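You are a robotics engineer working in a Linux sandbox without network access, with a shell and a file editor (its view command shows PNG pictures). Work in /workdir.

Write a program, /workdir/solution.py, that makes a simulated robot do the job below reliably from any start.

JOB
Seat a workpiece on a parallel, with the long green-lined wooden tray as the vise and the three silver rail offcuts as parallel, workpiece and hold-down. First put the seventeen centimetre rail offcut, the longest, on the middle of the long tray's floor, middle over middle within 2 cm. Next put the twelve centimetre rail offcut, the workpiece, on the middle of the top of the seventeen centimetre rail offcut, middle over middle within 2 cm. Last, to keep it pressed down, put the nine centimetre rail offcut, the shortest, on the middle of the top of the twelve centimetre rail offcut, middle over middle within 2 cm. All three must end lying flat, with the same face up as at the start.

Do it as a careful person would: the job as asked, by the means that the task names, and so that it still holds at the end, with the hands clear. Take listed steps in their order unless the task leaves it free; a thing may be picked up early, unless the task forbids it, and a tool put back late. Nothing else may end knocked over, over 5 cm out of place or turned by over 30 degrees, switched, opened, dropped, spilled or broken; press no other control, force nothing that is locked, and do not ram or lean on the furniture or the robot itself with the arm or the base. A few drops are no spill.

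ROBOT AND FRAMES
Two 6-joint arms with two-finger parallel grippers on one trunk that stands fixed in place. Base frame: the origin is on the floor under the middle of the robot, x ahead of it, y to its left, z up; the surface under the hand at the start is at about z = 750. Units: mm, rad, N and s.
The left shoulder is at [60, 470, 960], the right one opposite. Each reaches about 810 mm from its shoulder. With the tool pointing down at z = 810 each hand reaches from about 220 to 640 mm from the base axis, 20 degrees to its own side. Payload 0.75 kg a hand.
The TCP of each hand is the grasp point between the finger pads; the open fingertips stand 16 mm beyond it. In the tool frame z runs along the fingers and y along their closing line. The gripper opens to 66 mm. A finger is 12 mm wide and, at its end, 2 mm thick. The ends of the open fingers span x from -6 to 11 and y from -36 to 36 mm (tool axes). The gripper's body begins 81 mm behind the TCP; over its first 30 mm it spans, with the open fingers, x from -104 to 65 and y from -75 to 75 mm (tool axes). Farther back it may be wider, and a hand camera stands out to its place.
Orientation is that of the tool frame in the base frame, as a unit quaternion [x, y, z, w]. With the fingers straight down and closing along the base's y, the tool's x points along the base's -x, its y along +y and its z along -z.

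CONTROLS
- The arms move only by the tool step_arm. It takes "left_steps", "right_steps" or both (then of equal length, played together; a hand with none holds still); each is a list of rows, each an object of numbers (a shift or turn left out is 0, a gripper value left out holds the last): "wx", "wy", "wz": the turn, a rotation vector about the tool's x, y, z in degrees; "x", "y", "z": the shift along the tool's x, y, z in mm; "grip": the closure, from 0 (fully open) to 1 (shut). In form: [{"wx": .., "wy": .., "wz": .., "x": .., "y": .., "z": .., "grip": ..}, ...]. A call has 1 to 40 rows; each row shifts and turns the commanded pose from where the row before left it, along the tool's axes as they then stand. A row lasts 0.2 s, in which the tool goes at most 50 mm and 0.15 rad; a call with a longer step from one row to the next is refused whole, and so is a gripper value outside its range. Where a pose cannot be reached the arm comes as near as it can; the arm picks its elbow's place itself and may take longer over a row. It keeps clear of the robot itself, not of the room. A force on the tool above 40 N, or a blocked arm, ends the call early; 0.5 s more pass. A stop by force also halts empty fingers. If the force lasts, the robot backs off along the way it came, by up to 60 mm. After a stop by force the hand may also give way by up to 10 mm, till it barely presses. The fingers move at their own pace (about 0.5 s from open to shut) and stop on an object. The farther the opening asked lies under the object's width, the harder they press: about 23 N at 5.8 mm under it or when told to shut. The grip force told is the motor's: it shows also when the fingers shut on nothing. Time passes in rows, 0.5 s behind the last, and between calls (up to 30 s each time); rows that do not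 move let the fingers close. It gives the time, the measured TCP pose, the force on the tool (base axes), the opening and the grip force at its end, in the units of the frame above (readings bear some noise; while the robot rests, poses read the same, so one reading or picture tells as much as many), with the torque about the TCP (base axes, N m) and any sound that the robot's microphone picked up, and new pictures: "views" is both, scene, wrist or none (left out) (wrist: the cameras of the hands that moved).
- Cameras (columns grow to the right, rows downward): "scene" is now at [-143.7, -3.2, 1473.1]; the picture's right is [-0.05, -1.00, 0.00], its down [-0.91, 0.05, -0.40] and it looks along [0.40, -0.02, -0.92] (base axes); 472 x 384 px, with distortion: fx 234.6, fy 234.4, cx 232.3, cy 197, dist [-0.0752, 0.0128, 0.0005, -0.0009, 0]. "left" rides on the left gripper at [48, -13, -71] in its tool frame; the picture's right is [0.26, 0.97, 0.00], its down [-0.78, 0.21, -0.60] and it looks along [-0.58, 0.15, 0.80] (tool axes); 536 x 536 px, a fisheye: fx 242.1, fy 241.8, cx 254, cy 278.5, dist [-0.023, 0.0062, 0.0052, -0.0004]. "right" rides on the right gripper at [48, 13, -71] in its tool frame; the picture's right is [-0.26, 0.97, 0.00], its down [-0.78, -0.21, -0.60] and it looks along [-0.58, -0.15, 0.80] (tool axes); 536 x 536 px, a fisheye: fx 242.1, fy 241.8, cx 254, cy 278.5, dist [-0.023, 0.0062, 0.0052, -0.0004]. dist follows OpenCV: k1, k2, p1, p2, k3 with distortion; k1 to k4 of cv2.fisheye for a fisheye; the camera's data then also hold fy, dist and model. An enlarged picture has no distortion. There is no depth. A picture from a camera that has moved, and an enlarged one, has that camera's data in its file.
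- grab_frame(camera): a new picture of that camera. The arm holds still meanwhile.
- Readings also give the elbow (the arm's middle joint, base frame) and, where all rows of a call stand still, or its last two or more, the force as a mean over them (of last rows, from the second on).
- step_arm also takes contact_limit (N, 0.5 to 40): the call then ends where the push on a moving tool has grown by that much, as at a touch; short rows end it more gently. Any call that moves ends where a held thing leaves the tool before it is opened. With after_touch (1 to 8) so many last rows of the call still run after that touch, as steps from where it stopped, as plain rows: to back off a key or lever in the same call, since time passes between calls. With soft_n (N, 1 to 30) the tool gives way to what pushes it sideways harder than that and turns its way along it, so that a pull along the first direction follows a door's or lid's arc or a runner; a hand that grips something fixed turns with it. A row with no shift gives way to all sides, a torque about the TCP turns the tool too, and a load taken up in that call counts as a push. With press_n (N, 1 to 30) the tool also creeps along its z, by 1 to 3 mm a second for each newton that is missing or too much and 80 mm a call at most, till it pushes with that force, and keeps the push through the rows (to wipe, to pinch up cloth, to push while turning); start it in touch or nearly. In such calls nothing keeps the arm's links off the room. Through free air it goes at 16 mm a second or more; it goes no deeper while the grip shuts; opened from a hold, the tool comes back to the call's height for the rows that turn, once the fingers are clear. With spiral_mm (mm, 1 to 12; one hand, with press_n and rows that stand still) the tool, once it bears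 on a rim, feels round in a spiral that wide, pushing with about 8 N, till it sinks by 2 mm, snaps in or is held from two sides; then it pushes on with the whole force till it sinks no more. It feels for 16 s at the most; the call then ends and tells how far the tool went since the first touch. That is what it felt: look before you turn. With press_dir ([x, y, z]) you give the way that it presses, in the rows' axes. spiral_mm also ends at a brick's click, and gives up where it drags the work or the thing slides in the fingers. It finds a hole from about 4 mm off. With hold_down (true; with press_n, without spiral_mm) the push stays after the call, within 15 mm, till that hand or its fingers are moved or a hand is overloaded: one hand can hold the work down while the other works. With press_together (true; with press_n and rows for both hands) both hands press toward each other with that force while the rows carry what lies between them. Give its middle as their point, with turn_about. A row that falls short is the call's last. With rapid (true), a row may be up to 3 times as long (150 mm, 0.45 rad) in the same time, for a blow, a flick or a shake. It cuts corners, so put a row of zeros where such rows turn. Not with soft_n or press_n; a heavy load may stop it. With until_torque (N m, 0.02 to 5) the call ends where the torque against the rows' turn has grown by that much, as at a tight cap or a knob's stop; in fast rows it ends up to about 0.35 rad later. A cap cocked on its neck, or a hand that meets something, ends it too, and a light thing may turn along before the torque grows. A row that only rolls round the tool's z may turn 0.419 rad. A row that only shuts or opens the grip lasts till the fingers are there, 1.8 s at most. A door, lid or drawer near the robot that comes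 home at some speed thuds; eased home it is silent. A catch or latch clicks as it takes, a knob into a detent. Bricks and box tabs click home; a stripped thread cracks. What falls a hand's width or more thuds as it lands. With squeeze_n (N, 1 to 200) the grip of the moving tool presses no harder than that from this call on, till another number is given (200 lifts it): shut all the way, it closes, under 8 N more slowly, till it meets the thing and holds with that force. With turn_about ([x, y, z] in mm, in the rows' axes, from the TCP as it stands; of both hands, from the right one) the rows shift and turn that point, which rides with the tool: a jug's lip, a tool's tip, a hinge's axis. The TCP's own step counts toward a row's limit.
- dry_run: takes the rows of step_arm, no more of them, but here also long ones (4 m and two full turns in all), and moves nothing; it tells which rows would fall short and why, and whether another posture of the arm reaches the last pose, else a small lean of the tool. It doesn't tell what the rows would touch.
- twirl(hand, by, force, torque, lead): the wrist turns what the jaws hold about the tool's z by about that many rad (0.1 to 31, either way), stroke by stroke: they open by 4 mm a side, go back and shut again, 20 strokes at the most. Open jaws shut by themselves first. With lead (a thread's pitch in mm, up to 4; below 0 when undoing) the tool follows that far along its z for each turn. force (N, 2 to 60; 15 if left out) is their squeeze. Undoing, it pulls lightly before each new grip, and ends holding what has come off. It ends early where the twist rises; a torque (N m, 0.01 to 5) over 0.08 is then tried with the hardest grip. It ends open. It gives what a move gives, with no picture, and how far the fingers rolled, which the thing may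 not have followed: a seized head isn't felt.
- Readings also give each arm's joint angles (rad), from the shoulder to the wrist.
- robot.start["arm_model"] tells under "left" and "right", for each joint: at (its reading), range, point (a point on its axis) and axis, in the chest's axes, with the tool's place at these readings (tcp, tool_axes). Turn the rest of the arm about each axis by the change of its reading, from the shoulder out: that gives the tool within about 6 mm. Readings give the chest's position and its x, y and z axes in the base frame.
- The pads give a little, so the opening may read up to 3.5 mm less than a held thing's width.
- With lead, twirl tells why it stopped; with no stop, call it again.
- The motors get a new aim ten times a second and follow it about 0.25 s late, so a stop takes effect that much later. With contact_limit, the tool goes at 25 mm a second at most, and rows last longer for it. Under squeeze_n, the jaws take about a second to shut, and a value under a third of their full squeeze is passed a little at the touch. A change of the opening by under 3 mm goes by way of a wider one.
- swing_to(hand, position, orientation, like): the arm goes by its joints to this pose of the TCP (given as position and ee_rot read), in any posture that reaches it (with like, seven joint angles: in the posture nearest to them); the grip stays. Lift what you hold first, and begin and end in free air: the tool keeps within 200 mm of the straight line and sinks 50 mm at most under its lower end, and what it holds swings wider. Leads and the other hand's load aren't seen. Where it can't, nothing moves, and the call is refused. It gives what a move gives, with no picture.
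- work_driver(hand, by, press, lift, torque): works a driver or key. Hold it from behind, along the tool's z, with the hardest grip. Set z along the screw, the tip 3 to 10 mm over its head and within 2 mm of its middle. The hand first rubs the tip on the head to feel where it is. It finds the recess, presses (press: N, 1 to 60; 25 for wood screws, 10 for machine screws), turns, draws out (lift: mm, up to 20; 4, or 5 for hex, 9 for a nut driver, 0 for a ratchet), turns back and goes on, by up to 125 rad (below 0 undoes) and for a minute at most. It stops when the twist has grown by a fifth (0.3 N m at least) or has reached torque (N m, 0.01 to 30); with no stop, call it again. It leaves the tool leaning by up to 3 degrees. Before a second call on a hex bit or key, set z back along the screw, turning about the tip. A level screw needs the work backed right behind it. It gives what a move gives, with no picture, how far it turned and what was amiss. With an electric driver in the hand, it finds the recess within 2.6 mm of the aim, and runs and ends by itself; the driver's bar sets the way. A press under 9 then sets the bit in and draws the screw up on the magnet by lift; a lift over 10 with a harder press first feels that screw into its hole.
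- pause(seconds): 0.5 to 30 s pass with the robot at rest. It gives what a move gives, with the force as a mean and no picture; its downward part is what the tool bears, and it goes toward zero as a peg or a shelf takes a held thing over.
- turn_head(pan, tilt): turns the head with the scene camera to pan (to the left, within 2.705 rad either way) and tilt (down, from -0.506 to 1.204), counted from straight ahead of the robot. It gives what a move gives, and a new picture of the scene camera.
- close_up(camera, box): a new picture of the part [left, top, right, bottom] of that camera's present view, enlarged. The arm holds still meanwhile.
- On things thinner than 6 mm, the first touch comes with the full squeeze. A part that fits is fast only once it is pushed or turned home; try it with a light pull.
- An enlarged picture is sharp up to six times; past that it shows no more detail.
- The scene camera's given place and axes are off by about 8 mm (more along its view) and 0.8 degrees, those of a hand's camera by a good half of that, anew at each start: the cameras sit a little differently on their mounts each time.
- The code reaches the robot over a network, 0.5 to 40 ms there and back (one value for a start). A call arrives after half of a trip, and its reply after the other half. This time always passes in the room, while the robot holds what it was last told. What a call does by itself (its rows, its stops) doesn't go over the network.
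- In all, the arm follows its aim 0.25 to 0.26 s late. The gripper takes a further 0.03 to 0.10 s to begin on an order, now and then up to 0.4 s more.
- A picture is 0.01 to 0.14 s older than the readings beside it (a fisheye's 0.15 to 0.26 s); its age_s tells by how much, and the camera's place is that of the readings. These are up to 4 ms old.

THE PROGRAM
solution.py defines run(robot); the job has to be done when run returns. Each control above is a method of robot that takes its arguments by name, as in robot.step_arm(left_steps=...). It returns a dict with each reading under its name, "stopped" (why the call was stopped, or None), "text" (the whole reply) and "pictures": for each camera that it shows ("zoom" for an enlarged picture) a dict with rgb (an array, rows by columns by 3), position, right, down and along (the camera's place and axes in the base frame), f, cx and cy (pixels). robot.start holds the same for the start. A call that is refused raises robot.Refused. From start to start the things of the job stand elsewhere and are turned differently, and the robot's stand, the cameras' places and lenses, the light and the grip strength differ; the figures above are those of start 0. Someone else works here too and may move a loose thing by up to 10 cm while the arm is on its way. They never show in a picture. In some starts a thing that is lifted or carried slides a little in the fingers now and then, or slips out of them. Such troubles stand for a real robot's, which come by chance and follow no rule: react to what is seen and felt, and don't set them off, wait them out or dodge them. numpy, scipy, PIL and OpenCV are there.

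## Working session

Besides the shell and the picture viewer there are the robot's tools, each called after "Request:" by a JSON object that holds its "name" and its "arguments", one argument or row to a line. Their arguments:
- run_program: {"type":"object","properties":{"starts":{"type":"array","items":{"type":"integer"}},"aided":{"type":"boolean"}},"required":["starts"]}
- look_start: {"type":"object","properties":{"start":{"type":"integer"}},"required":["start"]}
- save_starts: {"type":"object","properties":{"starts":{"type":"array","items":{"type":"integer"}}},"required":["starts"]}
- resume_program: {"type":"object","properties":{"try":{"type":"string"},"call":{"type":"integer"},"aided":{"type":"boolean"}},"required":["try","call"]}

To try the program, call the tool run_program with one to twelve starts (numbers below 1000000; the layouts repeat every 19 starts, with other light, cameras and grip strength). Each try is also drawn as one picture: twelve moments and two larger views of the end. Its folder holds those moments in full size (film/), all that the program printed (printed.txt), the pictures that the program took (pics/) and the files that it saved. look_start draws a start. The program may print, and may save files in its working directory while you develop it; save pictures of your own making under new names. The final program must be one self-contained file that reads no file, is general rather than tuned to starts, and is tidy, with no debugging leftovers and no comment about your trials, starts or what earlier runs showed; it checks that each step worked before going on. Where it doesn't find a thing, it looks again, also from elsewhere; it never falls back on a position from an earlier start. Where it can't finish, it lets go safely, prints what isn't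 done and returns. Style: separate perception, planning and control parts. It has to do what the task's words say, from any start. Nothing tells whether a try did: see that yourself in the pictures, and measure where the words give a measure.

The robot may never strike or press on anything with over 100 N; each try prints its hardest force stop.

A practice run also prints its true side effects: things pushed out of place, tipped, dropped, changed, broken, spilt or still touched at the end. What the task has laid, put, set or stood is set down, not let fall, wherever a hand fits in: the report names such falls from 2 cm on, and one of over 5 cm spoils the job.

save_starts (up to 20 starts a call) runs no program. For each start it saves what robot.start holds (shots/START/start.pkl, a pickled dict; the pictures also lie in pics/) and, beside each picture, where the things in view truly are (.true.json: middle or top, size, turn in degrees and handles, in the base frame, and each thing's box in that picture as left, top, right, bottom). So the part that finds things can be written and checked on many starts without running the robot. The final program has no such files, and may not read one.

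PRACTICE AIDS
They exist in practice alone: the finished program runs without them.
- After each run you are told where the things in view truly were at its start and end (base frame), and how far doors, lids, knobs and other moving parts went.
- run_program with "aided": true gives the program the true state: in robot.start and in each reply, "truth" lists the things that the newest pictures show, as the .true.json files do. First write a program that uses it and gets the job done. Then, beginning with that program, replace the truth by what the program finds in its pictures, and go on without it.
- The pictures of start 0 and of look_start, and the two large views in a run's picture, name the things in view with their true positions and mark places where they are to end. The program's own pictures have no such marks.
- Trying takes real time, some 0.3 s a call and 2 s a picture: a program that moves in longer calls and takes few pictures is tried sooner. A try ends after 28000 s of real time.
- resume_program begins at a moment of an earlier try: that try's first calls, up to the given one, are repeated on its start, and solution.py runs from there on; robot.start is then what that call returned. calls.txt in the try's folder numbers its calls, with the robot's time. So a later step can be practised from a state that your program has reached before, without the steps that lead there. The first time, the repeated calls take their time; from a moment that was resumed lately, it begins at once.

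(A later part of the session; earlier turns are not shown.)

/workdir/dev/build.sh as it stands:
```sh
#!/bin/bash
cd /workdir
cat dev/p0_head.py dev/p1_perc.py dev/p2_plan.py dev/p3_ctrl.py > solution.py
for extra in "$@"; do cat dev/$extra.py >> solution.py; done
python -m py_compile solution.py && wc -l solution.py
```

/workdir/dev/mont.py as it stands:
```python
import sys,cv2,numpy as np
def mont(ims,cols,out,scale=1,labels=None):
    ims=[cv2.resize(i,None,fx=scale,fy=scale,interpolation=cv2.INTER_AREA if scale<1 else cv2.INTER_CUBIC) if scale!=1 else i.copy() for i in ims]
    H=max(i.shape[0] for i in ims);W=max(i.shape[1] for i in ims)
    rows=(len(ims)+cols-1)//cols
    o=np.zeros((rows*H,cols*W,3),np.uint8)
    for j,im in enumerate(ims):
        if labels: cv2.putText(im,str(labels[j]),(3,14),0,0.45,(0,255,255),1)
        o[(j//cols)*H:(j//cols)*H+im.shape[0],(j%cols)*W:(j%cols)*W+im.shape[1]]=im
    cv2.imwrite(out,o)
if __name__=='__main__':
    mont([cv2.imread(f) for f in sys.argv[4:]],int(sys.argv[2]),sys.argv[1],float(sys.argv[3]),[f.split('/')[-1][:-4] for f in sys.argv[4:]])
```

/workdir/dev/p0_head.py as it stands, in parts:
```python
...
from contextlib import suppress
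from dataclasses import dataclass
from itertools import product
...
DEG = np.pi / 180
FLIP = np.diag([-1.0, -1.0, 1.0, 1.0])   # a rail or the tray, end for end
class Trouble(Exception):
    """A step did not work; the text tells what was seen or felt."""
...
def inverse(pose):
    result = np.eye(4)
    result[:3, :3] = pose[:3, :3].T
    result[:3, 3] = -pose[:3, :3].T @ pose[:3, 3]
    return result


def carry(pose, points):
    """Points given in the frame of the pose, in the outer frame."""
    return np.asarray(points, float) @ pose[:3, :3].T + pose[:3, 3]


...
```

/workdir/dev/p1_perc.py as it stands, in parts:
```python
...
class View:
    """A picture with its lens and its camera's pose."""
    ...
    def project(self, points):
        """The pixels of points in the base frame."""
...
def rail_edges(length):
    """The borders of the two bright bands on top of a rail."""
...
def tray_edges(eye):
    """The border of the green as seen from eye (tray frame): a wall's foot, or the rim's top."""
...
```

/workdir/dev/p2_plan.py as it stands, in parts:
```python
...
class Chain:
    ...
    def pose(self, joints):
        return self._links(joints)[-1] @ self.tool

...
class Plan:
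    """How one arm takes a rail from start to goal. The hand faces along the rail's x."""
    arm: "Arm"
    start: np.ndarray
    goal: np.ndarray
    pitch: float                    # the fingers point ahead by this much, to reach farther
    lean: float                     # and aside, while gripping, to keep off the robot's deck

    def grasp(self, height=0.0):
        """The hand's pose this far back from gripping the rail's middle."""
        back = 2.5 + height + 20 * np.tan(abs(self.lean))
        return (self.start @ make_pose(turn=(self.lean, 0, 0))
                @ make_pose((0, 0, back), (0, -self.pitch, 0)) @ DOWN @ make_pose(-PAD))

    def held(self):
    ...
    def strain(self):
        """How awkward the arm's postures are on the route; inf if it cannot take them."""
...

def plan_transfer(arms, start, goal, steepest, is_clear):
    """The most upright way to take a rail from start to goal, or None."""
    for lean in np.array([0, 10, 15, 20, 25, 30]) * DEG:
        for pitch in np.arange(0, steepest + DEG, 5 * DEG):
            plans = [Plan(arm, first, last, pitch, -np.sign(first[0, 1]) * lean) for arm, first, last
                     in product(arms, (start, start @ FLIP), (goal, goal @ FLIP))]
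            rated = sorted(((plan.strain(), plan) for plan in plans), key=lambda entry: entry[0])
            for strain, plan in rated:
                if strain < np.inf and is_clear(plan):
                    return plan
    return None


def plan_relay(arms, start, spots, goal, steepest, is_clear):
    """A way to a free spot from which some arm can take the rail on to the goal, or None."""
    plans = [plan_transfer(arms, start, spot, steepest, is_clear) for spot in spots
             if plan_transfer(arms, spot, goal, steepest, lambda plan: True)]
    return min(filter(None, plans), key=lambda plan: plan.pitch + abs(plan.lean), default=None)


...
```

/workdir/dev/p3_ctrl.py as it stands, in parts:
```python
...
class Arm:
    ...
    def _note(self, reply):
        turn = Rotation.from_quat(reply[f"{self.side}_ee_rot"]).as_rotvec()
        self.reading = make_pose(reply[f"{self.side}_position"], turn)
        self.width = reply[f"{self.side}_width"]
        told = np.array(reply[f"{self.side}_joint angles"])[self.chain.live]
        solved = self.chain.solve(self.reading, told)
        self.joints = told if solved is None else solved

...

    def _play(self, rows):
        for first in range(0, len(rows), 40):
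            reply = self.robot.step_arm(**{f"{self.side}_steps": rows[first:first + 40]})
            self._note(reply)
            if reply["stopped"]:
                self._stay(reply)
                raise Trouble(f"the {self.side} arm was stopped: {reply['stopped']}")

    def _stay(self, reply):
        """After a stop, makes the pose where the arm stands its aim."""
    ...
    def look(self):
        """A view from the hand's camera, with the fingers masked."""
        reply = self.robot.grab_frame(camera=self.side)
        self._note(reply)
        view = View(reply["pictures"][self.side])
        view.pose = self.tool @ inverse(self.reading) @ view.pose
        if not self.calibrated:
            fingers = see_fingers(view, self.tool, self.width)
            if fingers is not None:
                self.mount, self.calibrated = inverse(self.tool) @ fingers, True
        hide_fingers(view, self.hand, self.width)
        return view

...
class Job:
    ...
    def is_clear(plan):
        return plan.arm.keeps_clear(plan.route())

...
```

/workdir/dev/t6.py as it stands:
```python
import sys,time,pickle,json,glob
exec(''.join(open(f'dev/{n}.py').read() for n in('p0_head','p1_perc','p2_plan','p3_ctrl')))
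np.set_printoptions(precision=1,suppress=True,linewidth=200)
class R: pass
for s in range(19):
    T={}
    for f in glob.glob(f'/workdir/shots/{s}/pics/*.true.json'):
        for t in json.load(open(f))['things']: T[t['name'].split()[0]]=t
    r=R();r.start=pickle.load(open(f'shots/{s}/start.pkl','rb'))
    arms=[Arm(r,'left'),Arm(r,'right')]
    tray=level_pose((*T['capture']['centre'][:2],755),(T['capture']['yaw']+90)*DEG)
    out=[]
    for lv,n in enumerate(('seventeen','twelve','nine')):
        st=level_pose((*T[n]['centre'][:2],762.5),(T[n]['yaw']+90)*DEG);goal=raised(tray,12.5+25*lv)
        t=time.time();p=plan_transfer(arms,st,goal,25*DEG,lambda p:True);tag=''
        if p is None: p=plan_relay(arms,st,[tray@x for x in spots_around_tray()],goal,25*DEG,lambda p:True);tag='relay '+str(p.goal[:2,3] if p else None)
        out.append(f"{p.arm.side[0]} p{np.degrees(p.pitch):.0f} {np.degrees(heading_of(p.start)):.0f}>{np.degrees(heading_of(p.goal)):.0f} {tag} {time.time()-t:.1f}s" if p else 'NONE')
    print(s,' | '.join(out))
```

```bash
cd /workdir; python - <<'E'
s=open('dev/p2_plan.py').read()
i=s.index('def plan_transfer');j=s.index('def plan_relay')
s=s[:i]+'''def plan_transfer(arms, start, goal, steepest, is_clear):
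    """The most upright way to take a rail from start to goal, or None."""
    for pitch in np.arange(0, steepest + DEG, 5 * DEG):
        plans = [Plan(arm, first, last, pitch) for arm, first, last
                 in product(arms, (start, start @ FLIP), (goal, goal @ FLIP))]
        plans = sorted((plan for plan in plans if plan.strain() < np.inf), key=Plan.strain)
        plans += [replace(plan, lean=-np.sign(plan.start[0, 1]) * lean * DEG)
                  for lean in (10, 15, 20, 25, 30) for plan in plans[:2]]
        for plan in plans:
            if plan.strain() < np.inf and is_clear(plan):
                return plan
    return None


'''+s[j:]
s=s.replace("    lean: float                     #","    lean: float = 0.0               #")
open('dev/p2_plan.py','w').write(s)
E
sed -i 's/^from dataclasses import dataclass/from dataclasses import dataclass, replace/' dev/p0_head.py; python dev/t6.py | grep relay; dev/build.sh harness
```

```text
2 r p15 90>88  0.1s | r p15 180>88  0.1s | l p0 0>88 relay [386.1 -21.3] 1.7s
3 r p0 90>84  0.1s | r p0 0>84  0.0s | l p0 0>-96 relay [274.7 -73.2] 2.3s
6 r p0 90>95  0.0s | r p0 0>95  0.0s | l p0 0>-85 relay [276.2 -69.4] 2.3s
10 l p0 -90>-93  0.0s | r p0 0>87 relay [359.4 -10.4] 1.5s | l p0 0>-93  0.0s
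18 l p20 -90>-90  0.1s | r p0 0>90 relay [425. -40.] 1.5s | l p20 180>-90  0.1s
1196 solution.py
```

Request:
{"name": "run_program", "arguments": {
  "starts": [0],
  "aided": true
}}

```text
start 0: the program ran to its end; ended at 16 s after 11 calls; force stops 0; side effects: none; picture: runs/007_start0/film.png
truly, at the start (base frame, mm): seventeen centimetre rail offcut middle [246.0, 83.0, 763.0], turned 0.0 degrees; capture tray top [373.0, -53.0, 755.0], turned 3.0 degrees; twelve centimetre rail offcut middle [285.0, -267.0, 763.0], turned -90.0 degrees; nine centimetre rail offcut middle [333.0, 343.0, 763.0], turned -90.0 degrees; capture tray middle [373.0, -53.0, 758.0], turned 3.0 degrees; eraser middle [515.0, -135.0, 756.0], turned -15.0 degrees; clock minutes button middle [521.0, -209.0, 771.0], slid to -0.0 (shut 0.0, open 3.0); clock start button middle [521.0, -248.0, 771.0], slid to -0.0 (shut 0.0, open 3.0); score card middle [560.0, -40.0, 750.0], turned -86.0 degrees; clock rocker middle [569.0, -270.0, 813.0], turned to -6.0 degrees (shut -6.0, open 6.0); clock reset button middle [521.0, -287.0, 771.0], slid to -0.0 (shut 0.0, open 3.0); chess clock middle [563.0, -270.0, 779.0], turned -90.0 degrees; clock power switch middle [521.0, -335.0, 772.0], slid to 14.0 (shut 0.0, open 14.0); pencil middle [635.0, -40.0, 754.0], turned -96.0 degrees; battery lid middle [610.0, -270.0, 778.0], turned to -0.0 degrees (shut 0.0, open 88.0); sponge middle [550.0, 265.0, 766.0]
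truly, at the end (base frame, mm): seventeen centimetre rail offcut middle [246.0, 83.0, 763.0], turned 0.0 degrees; capture tray top [373.0, -53.0, 755.0], turned 3.0 degrees; twelve centimetre rail offcut middle [285.0, -267.0, 763.0], turned -90.0 degrees; nine centimetre rail offcut middle [333.0, 343.0, 763.0], turned -90.0 degrees; capture tray middle [373.0, -53.0, 758.0], turned 3.0 degrees; eraser middle [515.0, -135.0, 756.0], turned -15.0 degrees; score card middle [560.0, -40.0, 750.0], turned -86.0 degrees; clock minutes button middle [521.0, -209.0, 771.0], slid to -0.0 (shut 0.0, open 3.0); clock start button middle [521.0, -248.0, 771.0], slid to -0.0 (shut 0.0, open 3.0); weighing tray middle [430.0, 420.0, 758.0], turned -90.0 degrees; clock reset button middle [521.0, -287.0, 771.0], slid to -0.0 (shut 0.0, open 3.0); clock rocker middle [569.0, -270.0, 813.0], turned to -6.0 degrees (shut -6.0, open 6.0); pencil middle [635.0, -40.0, 754.0], turned -96.0 degrees; chess clock middle [563.0, -270.0, 779.0], turned -90.0 degrees; clock power switch middle [521.0, -335.0, 772.0], slid to 14.0 (shut 0.0, open 14.0); rubber stamp middle [670.0, 90.0, 789.0], turned -80.0 degrees
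truly, parts that move: clock minutes button slides from 0 (shut) to 3 (open) mm: -0 at the start, -0 to -0 on the way, -0 at the end; clock start button slides from 0 (shut) to 3 (open) mm: -0 at the start, -0 to -0 on the way, -0 at the end; clock rocker turns from -6 (shut) to 6 (open) degrees: -6 at the start, -6 to -6 on the way, -6 at the end; clock reset button slides from 0 (shut) to 3 (open) mm: -0 at the start, -0 to -0 on the way, -0 at the end; clock power switch slides from 0 (shut) to 14 (open) mm: 14 at the start, 14 to 14 on the way, 14 at the end; battery lid turns from 0 (shut) to 88 (open) degrees: -0 at the start, -0 to -0 on the way, -0 at the end; battery lid catch slides from 0 (shut) to 9 (open) mm: 0 at the start, 0 to 0 on the way, 0 at the end; kitchen scale tare button slides from 0 (shut) to 2 (open) mm: -0 at the start, -0 to -0 on the way, -0 at the end
Traceback (most recent call last):
  File "solution.py", line 1193, in run
    try: _run(spy)
         ~~~~^^^^^
  File "solution.py", line 1117, in run
    job.advance()
    ~~~~~~~~~~~^^
  File "solution.py", line 998, in advance
    self.see_tray(arm, arm.look())
                       ~~~~~~~~^^
  File "solution.py", line 862, in look
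    self._note(reply)
    ~~~~~~~~~~^^^^^^^
  File "solution.py", line 734, in _note
    turn = Rotation.from_quat(reply[f"{self.side}_ee_rot"]).as_rotvec()
                              ~~~~~^^^^^^^^^^^^^^^^^^^^^^^
KeyError: 'right_ee_rot'

170r0 calls 11 pics 4 t 16 real 28
```

```bash
cd /workdir; python - <<'E'
s=open('dev/p3_ctrl.py').read()
s=s.replace('''        reply = self.robot.grab_frame(camera=self.side)
        self._note(reply)
        view = View(reply["pictures"][self.side])
''','''        view = View(self._play([{}], views="wrist")["pictures"][self.side])
''')
s=s.replace('''    def _play(self, rows):
        for first in range(0, len(rows), 40):
            reply = self.robot.step_arm(**{f"{self.side}_steps": rows[first:first + 40]})
''','''    def _play(self, rows, views="none"):
        for first in range(0, len(rows), 40):
            reply = self.robot.step_arm(views=views, **{f"{self.side}_steps": rows[first:first + 40]})
''')
s=s.replace('''                raise Trouble(f"the {self.side} arm was stopped: {reply['stopped']}")
''','''                raise Trouble(f"the {self.side} arm was stopped: {reply['stopped']}")
        return reply
''')
open('dev/p3_ctrl.py','w').write(s)
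E
dev/build.sh harness; cat runs/007_start0/trace.txt | head -30
```

```text
1195 solution.py
   c1 t3 l at [ 295.2  404.1 1032.4] err [-4.8  4.1  2.4] dq [-19 -29  16  11   0 -21] fr [ 3 12 -6  6] w66.0 
   c2 l jaws 40.0 -> 40.0 at [ 295.4  404.1 1032.2]
   c3 t7 r at [ 295.1 -401.6 1033.2] err [-4.9 -1.6  3.2] dq [-11 -28  12  13   2 -10] fr [ 2 12 -3  7] w66.1 
   c4 r jaws 40.0 -> 39.8 at [ 294.6 -401.7 1034. ]
  #1 tray [360.6 -58.8 748.8] h94.0 p-0.0 true [373.0, -53.0, 758.0] 3.0
  #1 find [170, 120, 90] 170 [234.5  75.7 754.8] h90.8 p-0.0 true [246.0, 83.0, 763.0] 0.0
  #2 find [120, 90] 120 [ 276.8 -273.2  757.6] h0.6 p-0.1 true [285.0, -267.0, 763.0] -90.0
  #3 find [90] 90 [316.6 334.3 755.4] h0.2 p-0.1 true [333.0, 343.0, 763.0] -90.0
   dry every row is in reach
PLAN 170 right pitch 0 lean 0 [234.5  75.7 762.5] h90.8 p0.0 -> [360.5 -58.8 761.3] h94.0 p-0.0 spots 7
   c10 t16 r at [359.9 -57.  908.7] err [-0.7  1.8 -1.3] dq [  7   2   0 -11  -6   5] fr [ 0 12 -3  7] w39.8 
Traceback (most recent call last):
  File "solution.py", line 1193, in run
    try: _run(spy)
         ~~~~^^^^^
  File "solution.py", line 1117, in run
    job.advance()
    ~~~~~~~~~~~^^
  File "solution.py", line 998, in advance
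    self.see_tray(arm, arm.look())
                       ~~~~~~~~^^
  File "solution.py", line 862, in look
    self._note(reply)
    ~~~~~~~~~~^^^^^^^
  File "solution.py", line 734, in _note
    turn = Rotation.from_quat(reply[f"{self.side}_ee_rot"]).as_rotvec()
                              ~~~~~^^^^^^^^^^^^^^^^^^^^^^^
KeyError: 'right_ee_rot'
```

Request:
{"name": "run_program", "arguments": {
  "starts": [0],
  "aided": true
}}

```text
start 0: the program ran to its end; ended at 568 s after 380 calls; force stops 3, the hardest at 40 N; side effects: none; picture: runs/008_start0/film.png
truly, at the start (base frame, mm): seventeen centimetre rail offcut middle [246.0, 83.0, 763.0], turned 0.0 degrees; capture tray top [373.0, -53.0, 755.0], turned 3.0 degrees; twelve centimetre rail offcut middle [285.0, -267.0, 763.0], turned -90.0 degrees; nine centimetre rail offcut middle [333.0, 343.0, 763.0], turned -90.0 degrees; capture tray middle [373.0, -53.0, 758.0], turned 3.0 degrees; eraser middle [515.0, -135.0, 756.0], turned -15.0 degrees; clock minutes button middle [521.0, -209.0, 771.0], slid to -0.0 (shut 0.0, open 3.0); clock start button middle [521.0, -248.0, 771.0], slid to -0.0 (shut 0.0, open 3.0); score card middle [560.0, -40.0, 750.0], turned -86.0 degrees; clock rocker middle [569.0, -270.0, 813.0], turned to -6.0 degrees (shut -6.0, open 6.0); clock reset button middle [521.0, -287.0, 771.0], slid to -0.0 (shut 0.0, open 3.0); chess clock middle [563.0, -270.0, 779.0], turned -90.0 degrees; clock power switch middle [521.0, -335.0, 772.0], slid to 14.0 (shut 0.0, open 14.0); pencil middle [635.0, -40.0, 754.0], turned -96.0 degrees; battery lid middle [610.0, -270.0, 778.0], turned to -0.0 degrees (shut 0.0, open 88.0); sponge middle [550.0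, 265.0, 766.0]
truly, at the end (base frame, mm): seventeen centimetre rail offcut middle [369.0, -30.0, 768.0], turned 3.0 degrees; capture tray top [374.0, -38.0, 755.0], turned 2.0 degrees; twelve centimetre rail offcut middle [328.0, -37.0, 768.0], turned -177.0 degrees; nine centimetre rail offcut middle [333.0, 343.0, 763.0], turned -90.0 degrees; weighing tray middle [430.0, 420.0, 758.0], turned -90.0 degrees; clock rocker middle [569.0, -270.0, 813.0], turned to -6.0 degrees (shut -6.0, open 6.0); kitchen scale tare button middle [564.0, 365.0, 769.0], slid to -0.0 (shut 0.0, open 2.0); sponge middle [550.0, 265.0, 766.0]; clock minutes button middle [521.0, -209.0, 771.0], slid to -0.0 (shut 0.0, open 3.0); chess clock middle [563.0, -270.0, 779.0], turned -90.0 degrees; black king middle [608.0, -563.0, 834.0], turned -96.0 degrees; battery lid middle [610.0, -270.0, 778.0], turned to -0.0 degrees (shut 0.0, open 88.0); eraser middle [515.0, -135.0, 756.0], turned -15.0 degrees; kitchen scale middle [650.0, 420.0, 759.0], turned -90.0 degrees; black pawn middle [663.0, -512.0, 813.0], turned -90.0 degrees
truly, parts that move: clock minutes button slides from 0 (shut) to 3 (open) mm: -0 at the start, -0 to -0 on the way, -0 at the end; clock start button slides from 0 (shut) to 3 (open) mm: -0 at the start, -0 to -0 on the way, -0 at the end; clock rocker turns from -6 (shut) to 6 (open) degrees: -6 at the start, -6 to -6 on the way, -6 at the end; clock reset button slides from 0 (shut) to 3 (open) mm: -0 at the start, -0 to -0 on the way, -0 at the end; clock power switch slides from 0 (shut) to 14 (open) mm: 14 at the start, 14 to 14 on the way, 14 at the end; battery lid turns from 0 (shut) to 88 (open) degrees: -0 at the start, -0 to -0 on the way, -0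 at the end; battery lid catch slides from 0 (shut) to 9 (open) mm: 0 at the start, 0 to 0 on the way, 0 at the end; kitchen scale tare button slides from 0 (shut) to 2 (open) mm: -0 at the start, -0 to -0 on the way, -0 at the end
Setback: the tray is not where it was.
Setback: the right arm was stopped: stopped in row 6 (right hand): the force on the tool passed its limit at 40 N (the readings are from after the stop); the commanded pose is now the measured one.
Setback: the fingers are not around the rail's middle.
Setback: the 170 mm rail is not on its seat.
Setback: the tray is not where it was.
Setback: the right arm was stopped: stopped in row 6 (right hand): the force on the tool passed its limit at 40 N (the readings are from after the stop); the commanded pose is now the measured one.
Setback: the right arm was stopped: stopped in row 4 (right hand): the force on the tool passed its limit at 40 N (the readings are from after the stop); the commanded pose is now the measured one.
Setback: the fingers are not around the rail's middle.
Setback: the 170 mm rail is not on its seat.
Setback: the right arm does not reach [385.   0. 790.].
Setback: the rail lies so that it needs another grasp.
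Setback: the left hand stays 8 mm short.
[]
170r0 120r0 120r0 120r0 120r0 170r0 120r0 120r0 120r0 120r0 120r0 170r0 170r0 170l5 calls 380 pics 131 t 568 real 880
```

```bash
cd /workdir; head -110 runs/008_start0/trace.txt | cut -c1-210
```

```text
   c1 t3 l at [ 295.2  404.1 1032.4] err [-4.8  4.1  2.4] dq [-19 -29  16  11   0 -21] fr [ 3 12 -6  6] w66.0 
   c2 l jaws 40.0 -> 40.0 at [ 295.4  404.1 1032.2]
   c3 t7 r at [ 295.1 -401.6 1033.2] err [-4.9 -1.6  3.2] dq [-11 -28  12  13   2 -10] fr [ 2 12 -3  7] w66.1 
   c4 r jaws 40.0 -> 39.8 at [ 294.6 -401.7 1034. ]
  #1 tray [360.5 -58.8 748.8] h94.0 p-0.0 true [373.0, -53.0, 758.0] 3.0
  #1 find [170, 120, 90] 170 [234.4  75.7 754.8] h90.8 p-0.0 true [246.0, 83.0, 763.0] 0.0
  #2 find [120, 90] 120 [ 276.8 -273.2  757.6] h0.6 p-0.1 true [285.0, -267.0, 763.0] -90.0
  #3 find [90] 90 [316.6 334.3 755.4] h0.2 p-0.1 true [333.0, 343.0, 763.0] -90.0
   dry every row is in reach
PLAN 170 right pitch 0 lean 0 [234.4  75.7 762.5] h90.8 p0.0 -> [360.5 -58.8 761.3] h94.0 p-0.0 spots 7
   c10 t16 r at [358.  -57.4 908.5] err [-2.5  1.4 -1.5] dq [ 11  -2   9 -13  -9  15] fr [  4  13 -10   8] w39.8 
  #4 fingers [-1.5  0.1  4.3]
  #4 tray [370.2 -54.2 755. ] h92.1 p0.0 tilt [-2.1 -2.1] rise 2.9 true [373.0, -53.0, 758.0] 3.0
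   c12 t19 r at [234.5  78.7 889.1] err [ 0.1  0.  -1.9] dq [ 2  7 -7 -7  5 -3] fr [-3 13 -4  8] w39.8 
  #5 find [170] 170 [242.5  80.4 764.4] h89.5 p-0.4 true [246.0, 83.0, 763.0] 0.0
   dry every row is in reach
   c15 t23 r at [241.   80.7 822.1] err [-1.5 -2.6 -0.8] dq [ 0  1  0  2 13  0] fr [-4 12 -4  7] w39.8 
  #6 trackL 170 [244.3  81.7 764.2] h89.2 p0.4 d [ 1.3 -1.8 -0.2] si0.99/1.0 sl1.00/1.0 fr1.00/1.0 ba1.00/1.0 true [246.0, 83.0, 763.0] 0.0
   c17 t25 r at [244.1  84.9 795.5] err [-0.2  0.2 -4.2] dq [ 0  6  3  1 -9  2] fr [-8 12 -6  7] w39.8 
   c18 t26 r at [246.3  84.3 800.9] err [ 2.  -0.3  1.2] dq [-1  2 -8 -7  7  0] fr [-9 13 -2  4] w39.8 
   c19 t28 r at [245.2  84.8 799. ] err [ 0.9  0.1 -0.7] dq [-1  4 -5 -1  2 -1] fr [-11  14   0   5] w39.8 
  #7 trackL 170 [245.   82.2 764.9] h89.1 p-0.1 d [ 0.5 -0.7  0.7] si0.91/1.0 sl1.00/1.0 fr1.00/1.0 ba1.00/1.0 true [246.0, 83.0, 763.0] 0.0
   c21 t31 r at [245.2  85.8 776.6] err [0.1 0.6 3.2] dq [ 0 -1 -9 -1 10  1] fr [-10  14   6   6] w39.8 
   c22 t32 r at [245.5  86.1 774.5] err [0.4 0.9 1.1] dq [ -1   3 -11   1   7   0] fr [-10  14  13   7] w39.8 
  #8 trackL 170 [245.5  82.2 764.9] h89.0 p0.0 d [ 0.  -0.5  0. ] si1.00/1.0 sl1.00/1.0 fr1.00/1.0 ba0.00/0.0 true [246.0, 83.0, 763.0] 0.0
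   c24 r jaws 0 -> 24.8 at [245.7  86.  773.1]
   c25 t36 r at [244.3  81.7 779.7] err [ -1.3  -4.2 -13.4] dq [ -1  17  13   1 -10  -2] fr [-19  17   5   9] w24.8 
   c26 t37 r at [246.3  87.5 792.6] err [ 0.6  1.5 -0.5] dq [  0  16 -30   0  18  -1] fr [-30  18  26   7] w24.8 
   c27 t39 r at [245.1  83.4 806.9] err [-0.6 -2.6 -5.8] dq [-1  6  8  2 -1 -3] fr [-35  19  21   6] w24.8 
   c28 t40 r at [246.4  86.8 813.5] err [0.7 0.8 0.8] dq [-1  2 -6  1  2  5] fr [-36  19  25   5] w24.8 
  #9 trackH 170 [246.8  82.7 805.5] h88.9 p0.8 d [-0.5 -0.6 -0.1] si0.94/0.6 sl1.00/1.0 fr1.00/0.9 ba0.00/0.0 true [247.0, 85.0, 803.0] 0.0
     held [ 4.3 -0.5  8.3] h0.0 p0.3
   c30 t44 r at [318.8 -52.6 819.5] err [-0.7 -1.   6.8] dq [ -2 -24  19   7 -10   0] fr [-13  18   7   4] w24.8 
   c31 t45 r at [319.3 -53.  814.4] err [-0.2 -1.4  1.7] dq [-1 -8  8  1 -2 -1] fr [-9 21  2  8] w24.8 
  #10 trackH 170 [320.4 -53.3 804.9] h91.8 p-0.7 d [ 3.9 -0.5 -1.3] si0.84/0.6 sl0.98/1.0 fr1.00/0.9 ba0.00/0.0 true [321.0, -56.0, 805.0] 4.0
     held [ 0.4 -1.   9.5] h0.3 p-0.4
  #10 tray [371.5 -54.5 755. ] h91.3 p0.0 tilt [-2.2 -2.1] rise 2.9 true [373.0, -53.0, 758.0] 3.0
   c33 t48 r at [370.8 -54.7 786.7] err [ 0.3 -0.5 -2.3] dq [-1  3  3 -1 -6 -6] fr [-12  21   0   8] w24.8 
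   c34 t49 r at [370.4 -54.6 788.7] err [-0.1 -0.4 -0.3] dq [-1 -1  4  1 -3  2] fr [-11  21  -2   8] w24.8 
  #11 trackH 170 [371.1 -59.  778.3] h91.5 p0.8 d [-4.3  0.7 -1.1] si0.96/0.6 sl1.00/1.0 fr1.00/0.9 ba0.00/0.0 true [372.0, -58.0, 777.0] 3.0
     held [ 4.7 -0.4 10.6] h-0.0 p0.1
  #11 tray [371.8 -53.7 755. ] h91.2 p0.0 tilt [-2.2 -1.9] rise 1.2 true [373.0, -53.0, 758.0] 3.0
   c36 t52 r at [370.4 -48.8 790.1] err [-0.9  0.2  0. ] dq [ 3 -1  2 -3  0  5] fr [-10  21  -3   8] w24.8 
  #12 trackH 170 [370.8 -53.4 779.2] h91.0 p-0.1 d [-0.1  0.2 -0.3] si0.94/0.6 sl0.99/1.0 fr1.00/0.8 ba0.00/0.0 true [372.0, -52.0, 780.0] 3.0
     held [ 4.8 -0.1 10.9] h0.1 p0.2
  #12 tray [371.1 -53.9 755. ] h91.2 p0.0 tilt [-2.2 -1.9] rise 1.3 true [373.0, -53.0, 758.0] 3.0
   c38 t54 r at [369.6 -47.9 781.9] err [-1.3  1.2 -0.6] dq [ 3  1 -1  1 -1  7] fr [-10  21  -3   8] w24.8 feel
   c39 t56 r at [369.7 -48.2 779.8] err [-1.2  0.9 -0.7] dq [ 2  2 -2  3  1  4] fr [-10  21  -3   8] w24.8 feel
   c40 t57 r at [370.2 -47.8 779.4] err [-0.7  1.2  0.9] dq [ 1  0 -3  5  3  1] fr [-10  21  -3   8] w24.8 feel
   c41 t58 r at [370.3 -47.8 778.7] err [-0.6  1.3  2.2] dq [ 1 -3 -2  5  3  0] fr [-10  21  -3   8] w24.8 feel
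   c42 t60 r at [370.4 -47.7 778.6] err [-0.5  1.3  4.1] dq [ 1 -6 -3  5  7  0] fr [-10  21  -3   8] w24.8 feel
   c43 r jaws 54.0 -> 53.7 at [370.5 -47.7 776.1]
   c44 t63 r at [372.  -46.1 808. ] err [1.5 1.6 1.9] dq [  0   4 -16   0  11  -3] fr [-14  22   9   8] w53.7 
   c45 t64 r at [372. -46. 848.] err [0.  0.1 0. ] dq [-1  0  0  2  0 -3] fr [-14  22   9   8] w53.7 
  #13 tray [372.1 -51.9 755. ] h91.6 p0.0 tilt [-2.  -2.8] rise 0.9 true [373.0, -53.0, 758.0] 3.0
  #13 trackL 170 [370.8 -50.2 767. ] h91.5 p0.4 d [ 1.7  1.2 -0.5] si1.00/1.0 sl0.88/1.0 fr1.00/1.0 ba1.00/1.0 true [372.0, -51.0, 768.0] 3.0
   c47 t67 r at [372.3 -45.5 886.9] err [0.1 0.2 1.9] dq [-1 -1 -4  2  5  1] fr [-13  21  12   8] w53.7 
   c48 t70 r at [ 297.  -399.9 1032.6] err [-3.1  0.   2.6] dq [ -9 -23  11  15  -5 -12] fr [ 9 21  2  7] w53.7 
   c49 r jaws 40.0 -> 40.1 at [ 296.8 -400.4 1032.4]
   dry every row is in reach
PLAN 120 right pitch 0 lean 0 [ 276.8 -273.2  762.5] h0.6 p0.0 -> [370.8 -50.2 792.5] h91.5 p0.0 spots 7
   c51 t74 r at [ 278.3 -273.7  887.4] err [-1.5 -0.5 -3.6] dq [ 4  7  6 -4 -7  6] fr [ 4 19 -4  7] w40.1 
  #14 find [120] 120 [ 285.7 -266.3  760.4] h-2.4 p0.1 true [285.0, -267.0, 763.0] -90.0
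   dry every row is in reach
   c54 t77 r at [ 288.4 -265.   818.2] err [-0.3  1.4 -0.7] dq [ 7  4 -3 -6 -1  7] fr [ 0 18 -1  7] w40.1 
  #15 trackL 120 [ 286.3 -267.7  759.4] h-2.8 p1.6 d [ 0.7 -1.4 -1. ] si1.00/1.0 sl1.00/1.0 fr1.00/1.0 ba1.00/1.0 true [285.0, -267.0, 763.0] -90.0
   c56 t80 r at [ 288.8 -268.3  794.5] err [-0.5 -0.5 -0.4] dq [ -1  -1   4   3  -4 -10] fr [ 1 18 -4  7] w40.1 
  #16 trackL 120 [ 286.8 -268.1  759.2] h-2.9 p2.1 d [ 0.6 -0.4 -0.2] si1.00/1.0 sl1.00/1.0 fr1.00/1.0 ba1.00/1.0 true [285.0, -267.0, 763.0] -90.0
   c58 t82 r at [ 289.2 -268.4  767.1] err [-0.6 -0.1 -0.6] dq [-1  3 -2  4  5 -6] fr [-2 18 -2  7] w40.1 
  #17 trackL 120 [ 286.5 -268.7  758.6] h-3.0 p2.2 d [-0.3 -0.6 -0.6] si1.00/1.0 sl0.98/1.0 fr1.00/1.0 ba1.00/1.0 true [285.0, -267.0, 763.0] -90.0
   c60 r jaws 0 -> 24.6 at [ 289.2 -268.1  766.4]
   c61 t86 r at [ 291.2 -267.7  787.8] err [1.9 0.4 1.4] dq [  3  -6   1 -15  -7  17] fr [ 1 16 -2  7] w24.6 
   c62 t88 r at [ 288.  -268.   818.9] err [-1.2  0.   1.6] dq [ 3 -7  2  0  4 -1] fr [ 6 15 -4  8] w24.6 
  #18 trackH 120 [ 285.8 -268.2  811.4] h-2.9 p2.3 d [0.3 0.3 0.1] si1.00/0.6 sl0.98/1.0 fr1.00/0.9 ba1.00/1.0 true [285.0, -267.0, 815.0] -90.0
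     held [ 2.4 -0.4  7.7] h0.2 p2.4
   c64 t94 r at [322.9 -50.5 812.8] err [ 2.6 -1.7 -4.2] dq [-4 11 -5 -5  0  6] fr [-4 15  0  7] w24.6 
   c65 t95 r at [317.8 -50.9 811.2] err [-2.5 -2.  -5.8] dq [ 3 11  3 -3  3 -2] fr [-9 20 -1  6] w24.6 
   c66 t96 r at [321.  -46.9 817.5] err [0.6 1.9 0.4] dq [ 2  2 -5 -3 -3  0] fr [-10  20   1   5] w24.6 
  #19 trackH 120 [321.9 -49.5 811.3] h91.6 p-0.5 d [-0.2 -0.2  1.1] si0.91/0.6 sl0.95/1.0 fr1.00/0.9 ba1.00/1.0 true [323.0, -49.0, 812.0] 3.0
     held [ 2.7 -0.6  6.6] h0.2 p1.6
  #19 tray None true [373.0, -53.0, 758.0] 3.0
  #19 tray None true [373.0, -53.0, 758.0] 3.0
PRINT Setback: the tray is not where it was.
   c67 l jaws 40.0 -> 40.0 at [ 295.4  404.1 1032.2]
   c68 r jaws 40.0 -> 39.8 at [322.2 -47.1 818.5]
   c69 t100 r at [321.2 -47.7 884.9] err [-1.  -0.6 -0.1] dq [ 0 -5 10  2 -7  1] fr [-6 20 -7  6] w39.8 
   c70 t106 r at [ 299.3 -400.5 1035.7] err [-0.8 -0.6  5.7] dq [-17 -17  -4  19   4 -23] fr [10 19 -2  6] w39.8 
   c70 r jaws 40.0 -> 39.8 at [ 299.3 -400.5 1035.7]
  #21 tray [360.6 -58.7 748.9] h93.9 p-0.0 true [373.0, -53.0, 758.0] 3.0
  #21 find [120, 90] 120 [328.  -59.7 764.3] h97.1 p-0.0 true [341.0, -54.0, 768.0] -61.0
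  #22 find [90] 
  #23 find [90] 90 [316.6 334.3 755.4] h0.2 p-0.1 true [333.0, 343.0, 763.0] -90.0
   dry every row is in reach
PLAN 120 right pitch 0 lean 0 [328.  -59.7 762.5] h97.1 p0.0 -> [359.2 -57.1 786.4] h93.8 p-0.0 spots 16
   c76 t115 r at [323.1 -54.4 882.8] err [-4.6  2.4 -8.2] dq [ 16  15   2 -13  -7  19] fr [-3 18 -4  6] w39.8 
  #24 find [120] 120 [338.9 -54.8 767.2] h94.9 p-0.9 true [341.0, -54.0, 768.0] -61.0
   dry every row is in reach
   c79 t119 r at [337.2 -51.1 827. ] err [-1.5  0.7  1.3] dq [ 5 -5  4 -5 -2  0] fr [ 1 18 -7  4] w39.8 
  #25 trackL 120 [339.8 -54.  767.1] h94.7 p-0.1 d [ 0.7 -1.  -0. ] si1.00/1.0 sl0.90/1.0 fr1.00/1.0 ba1.00/1.0 true [341.0, -54.0, 768.0] -61.0
   c81 t121 r at [339.4 -50.5 801.4] err [-0.2  0.5 -1.2] dq [ 2  3 -2 -2 -1  1] fr [-2 18 -5  4] w39.8 
   c82 t123 r at [340.1 -51.2 801.8] err [ 0.6 -0.2 -0.8] dq [-3  3 -3  5  2  0] fr [-3 19 -4  4] w39.8 
   c83 t124 r at [338.5 -50.5 802.1] err [-1.   0.5 -0.5] dq [ 1  1  1  2 -1  1] fr [-4 19 -4  4] w39.8 
  #26 trackL 120 [340.1 -53.9 766.7] h94.6 p0.4 d [ 0.1 -0.3 -0.4] si1.00/1.0 sl0.98/1.0 fr1.00/1.0 ba1.00/1.0 true [341.0, -54.0, 768.0] -61.0
   c85 t127 r at [342.7 -46.2 795.8] err [ 2.8  4.6 20.6] dq [  2 -36  -9  -5  20   4] fr [16 28  0  4] w38.8 
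   STOPPED step_arm stopped in row 6 (right hand): the force on the tool passed its limit at 40 N (the readings are from after the stop); the commanded pose is now the measured one
PRINT Setback: the right arm was stopped: stopped in row 6 (right hand): the force on the tool passed its limit at 40 N (the readings are from after the stop); the commanded pose is now the measured one.
   c87 l jaws 40.0 -> 40.0 at [ 295.4  404.1 1032.2]
   c87 r jaws 40.0 -> 38.6 at [345.4 -43.5 796.3]
   c88 t131 r at [341.8 -47.2 863.5] err [ -3.5  -3.6 -21.4] dq [  1  34  14   1 -10  -1] fr [-12  30  -9   8] w38.2 
   c89 t133 r at [344.8 -44.1 884.3] err [-0.6 -0.6 -0.6] dq [ 2  2 -2 -4  6  3] fr [-13  30  -8   8] w38.2 
```

```bash
cd /workdir; cat > dev/show.py <<'E'
import sys,time,pickle,glob
sys.path.insert(0,'/workdir/dev')
exec(''.join(open(f'/workdir/dev/{n}.py').read() for n in('p0_head','p1_perc','p2_plan','p3_ctrl')))
from mont import mont
np.set_printoptions(precision=1,suppress=True,linewidth=200)
def load(run):
    return pickle.load(open(glob.glob(f'/workdir/runs/{run}*/log.pkl')[0],'rb'))
def view_of(e,u):
    v=View(e['picture']);v.pose=u['pose'];v.clear=np.unpackbits(u['clear'])[:v.light.size].reshape(v.light.shape).astype(np.float32);return v
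def dots(im,v,edges,pose,S,col):
    for uv in v.project(carry(pose,edges.points)): cv2.circle(im,tuple(np.round((uv+.5)*S-.5).astype(int).tolist()),1,col,-1)
def picture(e,S=1.5):
    im=cv2.resize((255*(e['picture']['rgb'][...,::-1]/255)**0.7).astype(np.uint8),None,fx=S,fy=S,interpolation=cv2.INTER_CUBIC)
    for u in e['uses']:
        v=view_of(e,u);r=u['result']
        if u['kind']=='tray':
            P=u['guess'] if r is None else r
            dots(im,v,tray_edges(carry(inverse(P),v.pose[:3,3])),P,S,(0,0,255) if r is None else (0,255,255))
        elif u['kind']=='track':
            dots(im,v,rail_edges(u['length']),u['fit'],S,(0,0,255) if r is None else (255,0,0))
        else:
            for l,P in r.items(): dots(im,v,rail_edges(l),P,S,(255,0,255))
    if e['uses']:
        c,_=cv2.findContours(cv2.resize(v.clear,None,fx=S,fy=S,interpolation=cv2.INTER_NEAREST).astype(np.uint8),cv2.RETR_LIST,cv2.CHAIN_APPROX_NONE);cv2.drawContours(im,c,-1,(0,128,0),1)
    return im
if __name__=='__main__':
    L=load(sys.argv[1]);S=float(sys.argv[2]);n=[int(a) for a in sys.argv[3:]]
    mont([picture(L[i],S) for i in n],min(len(n),max(1,int(1700/(536*S)))),'/workdir/dev/a.png',1,n)
E
python dev/show.py 008 1.5 10 19
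```

```text
(no output)
```

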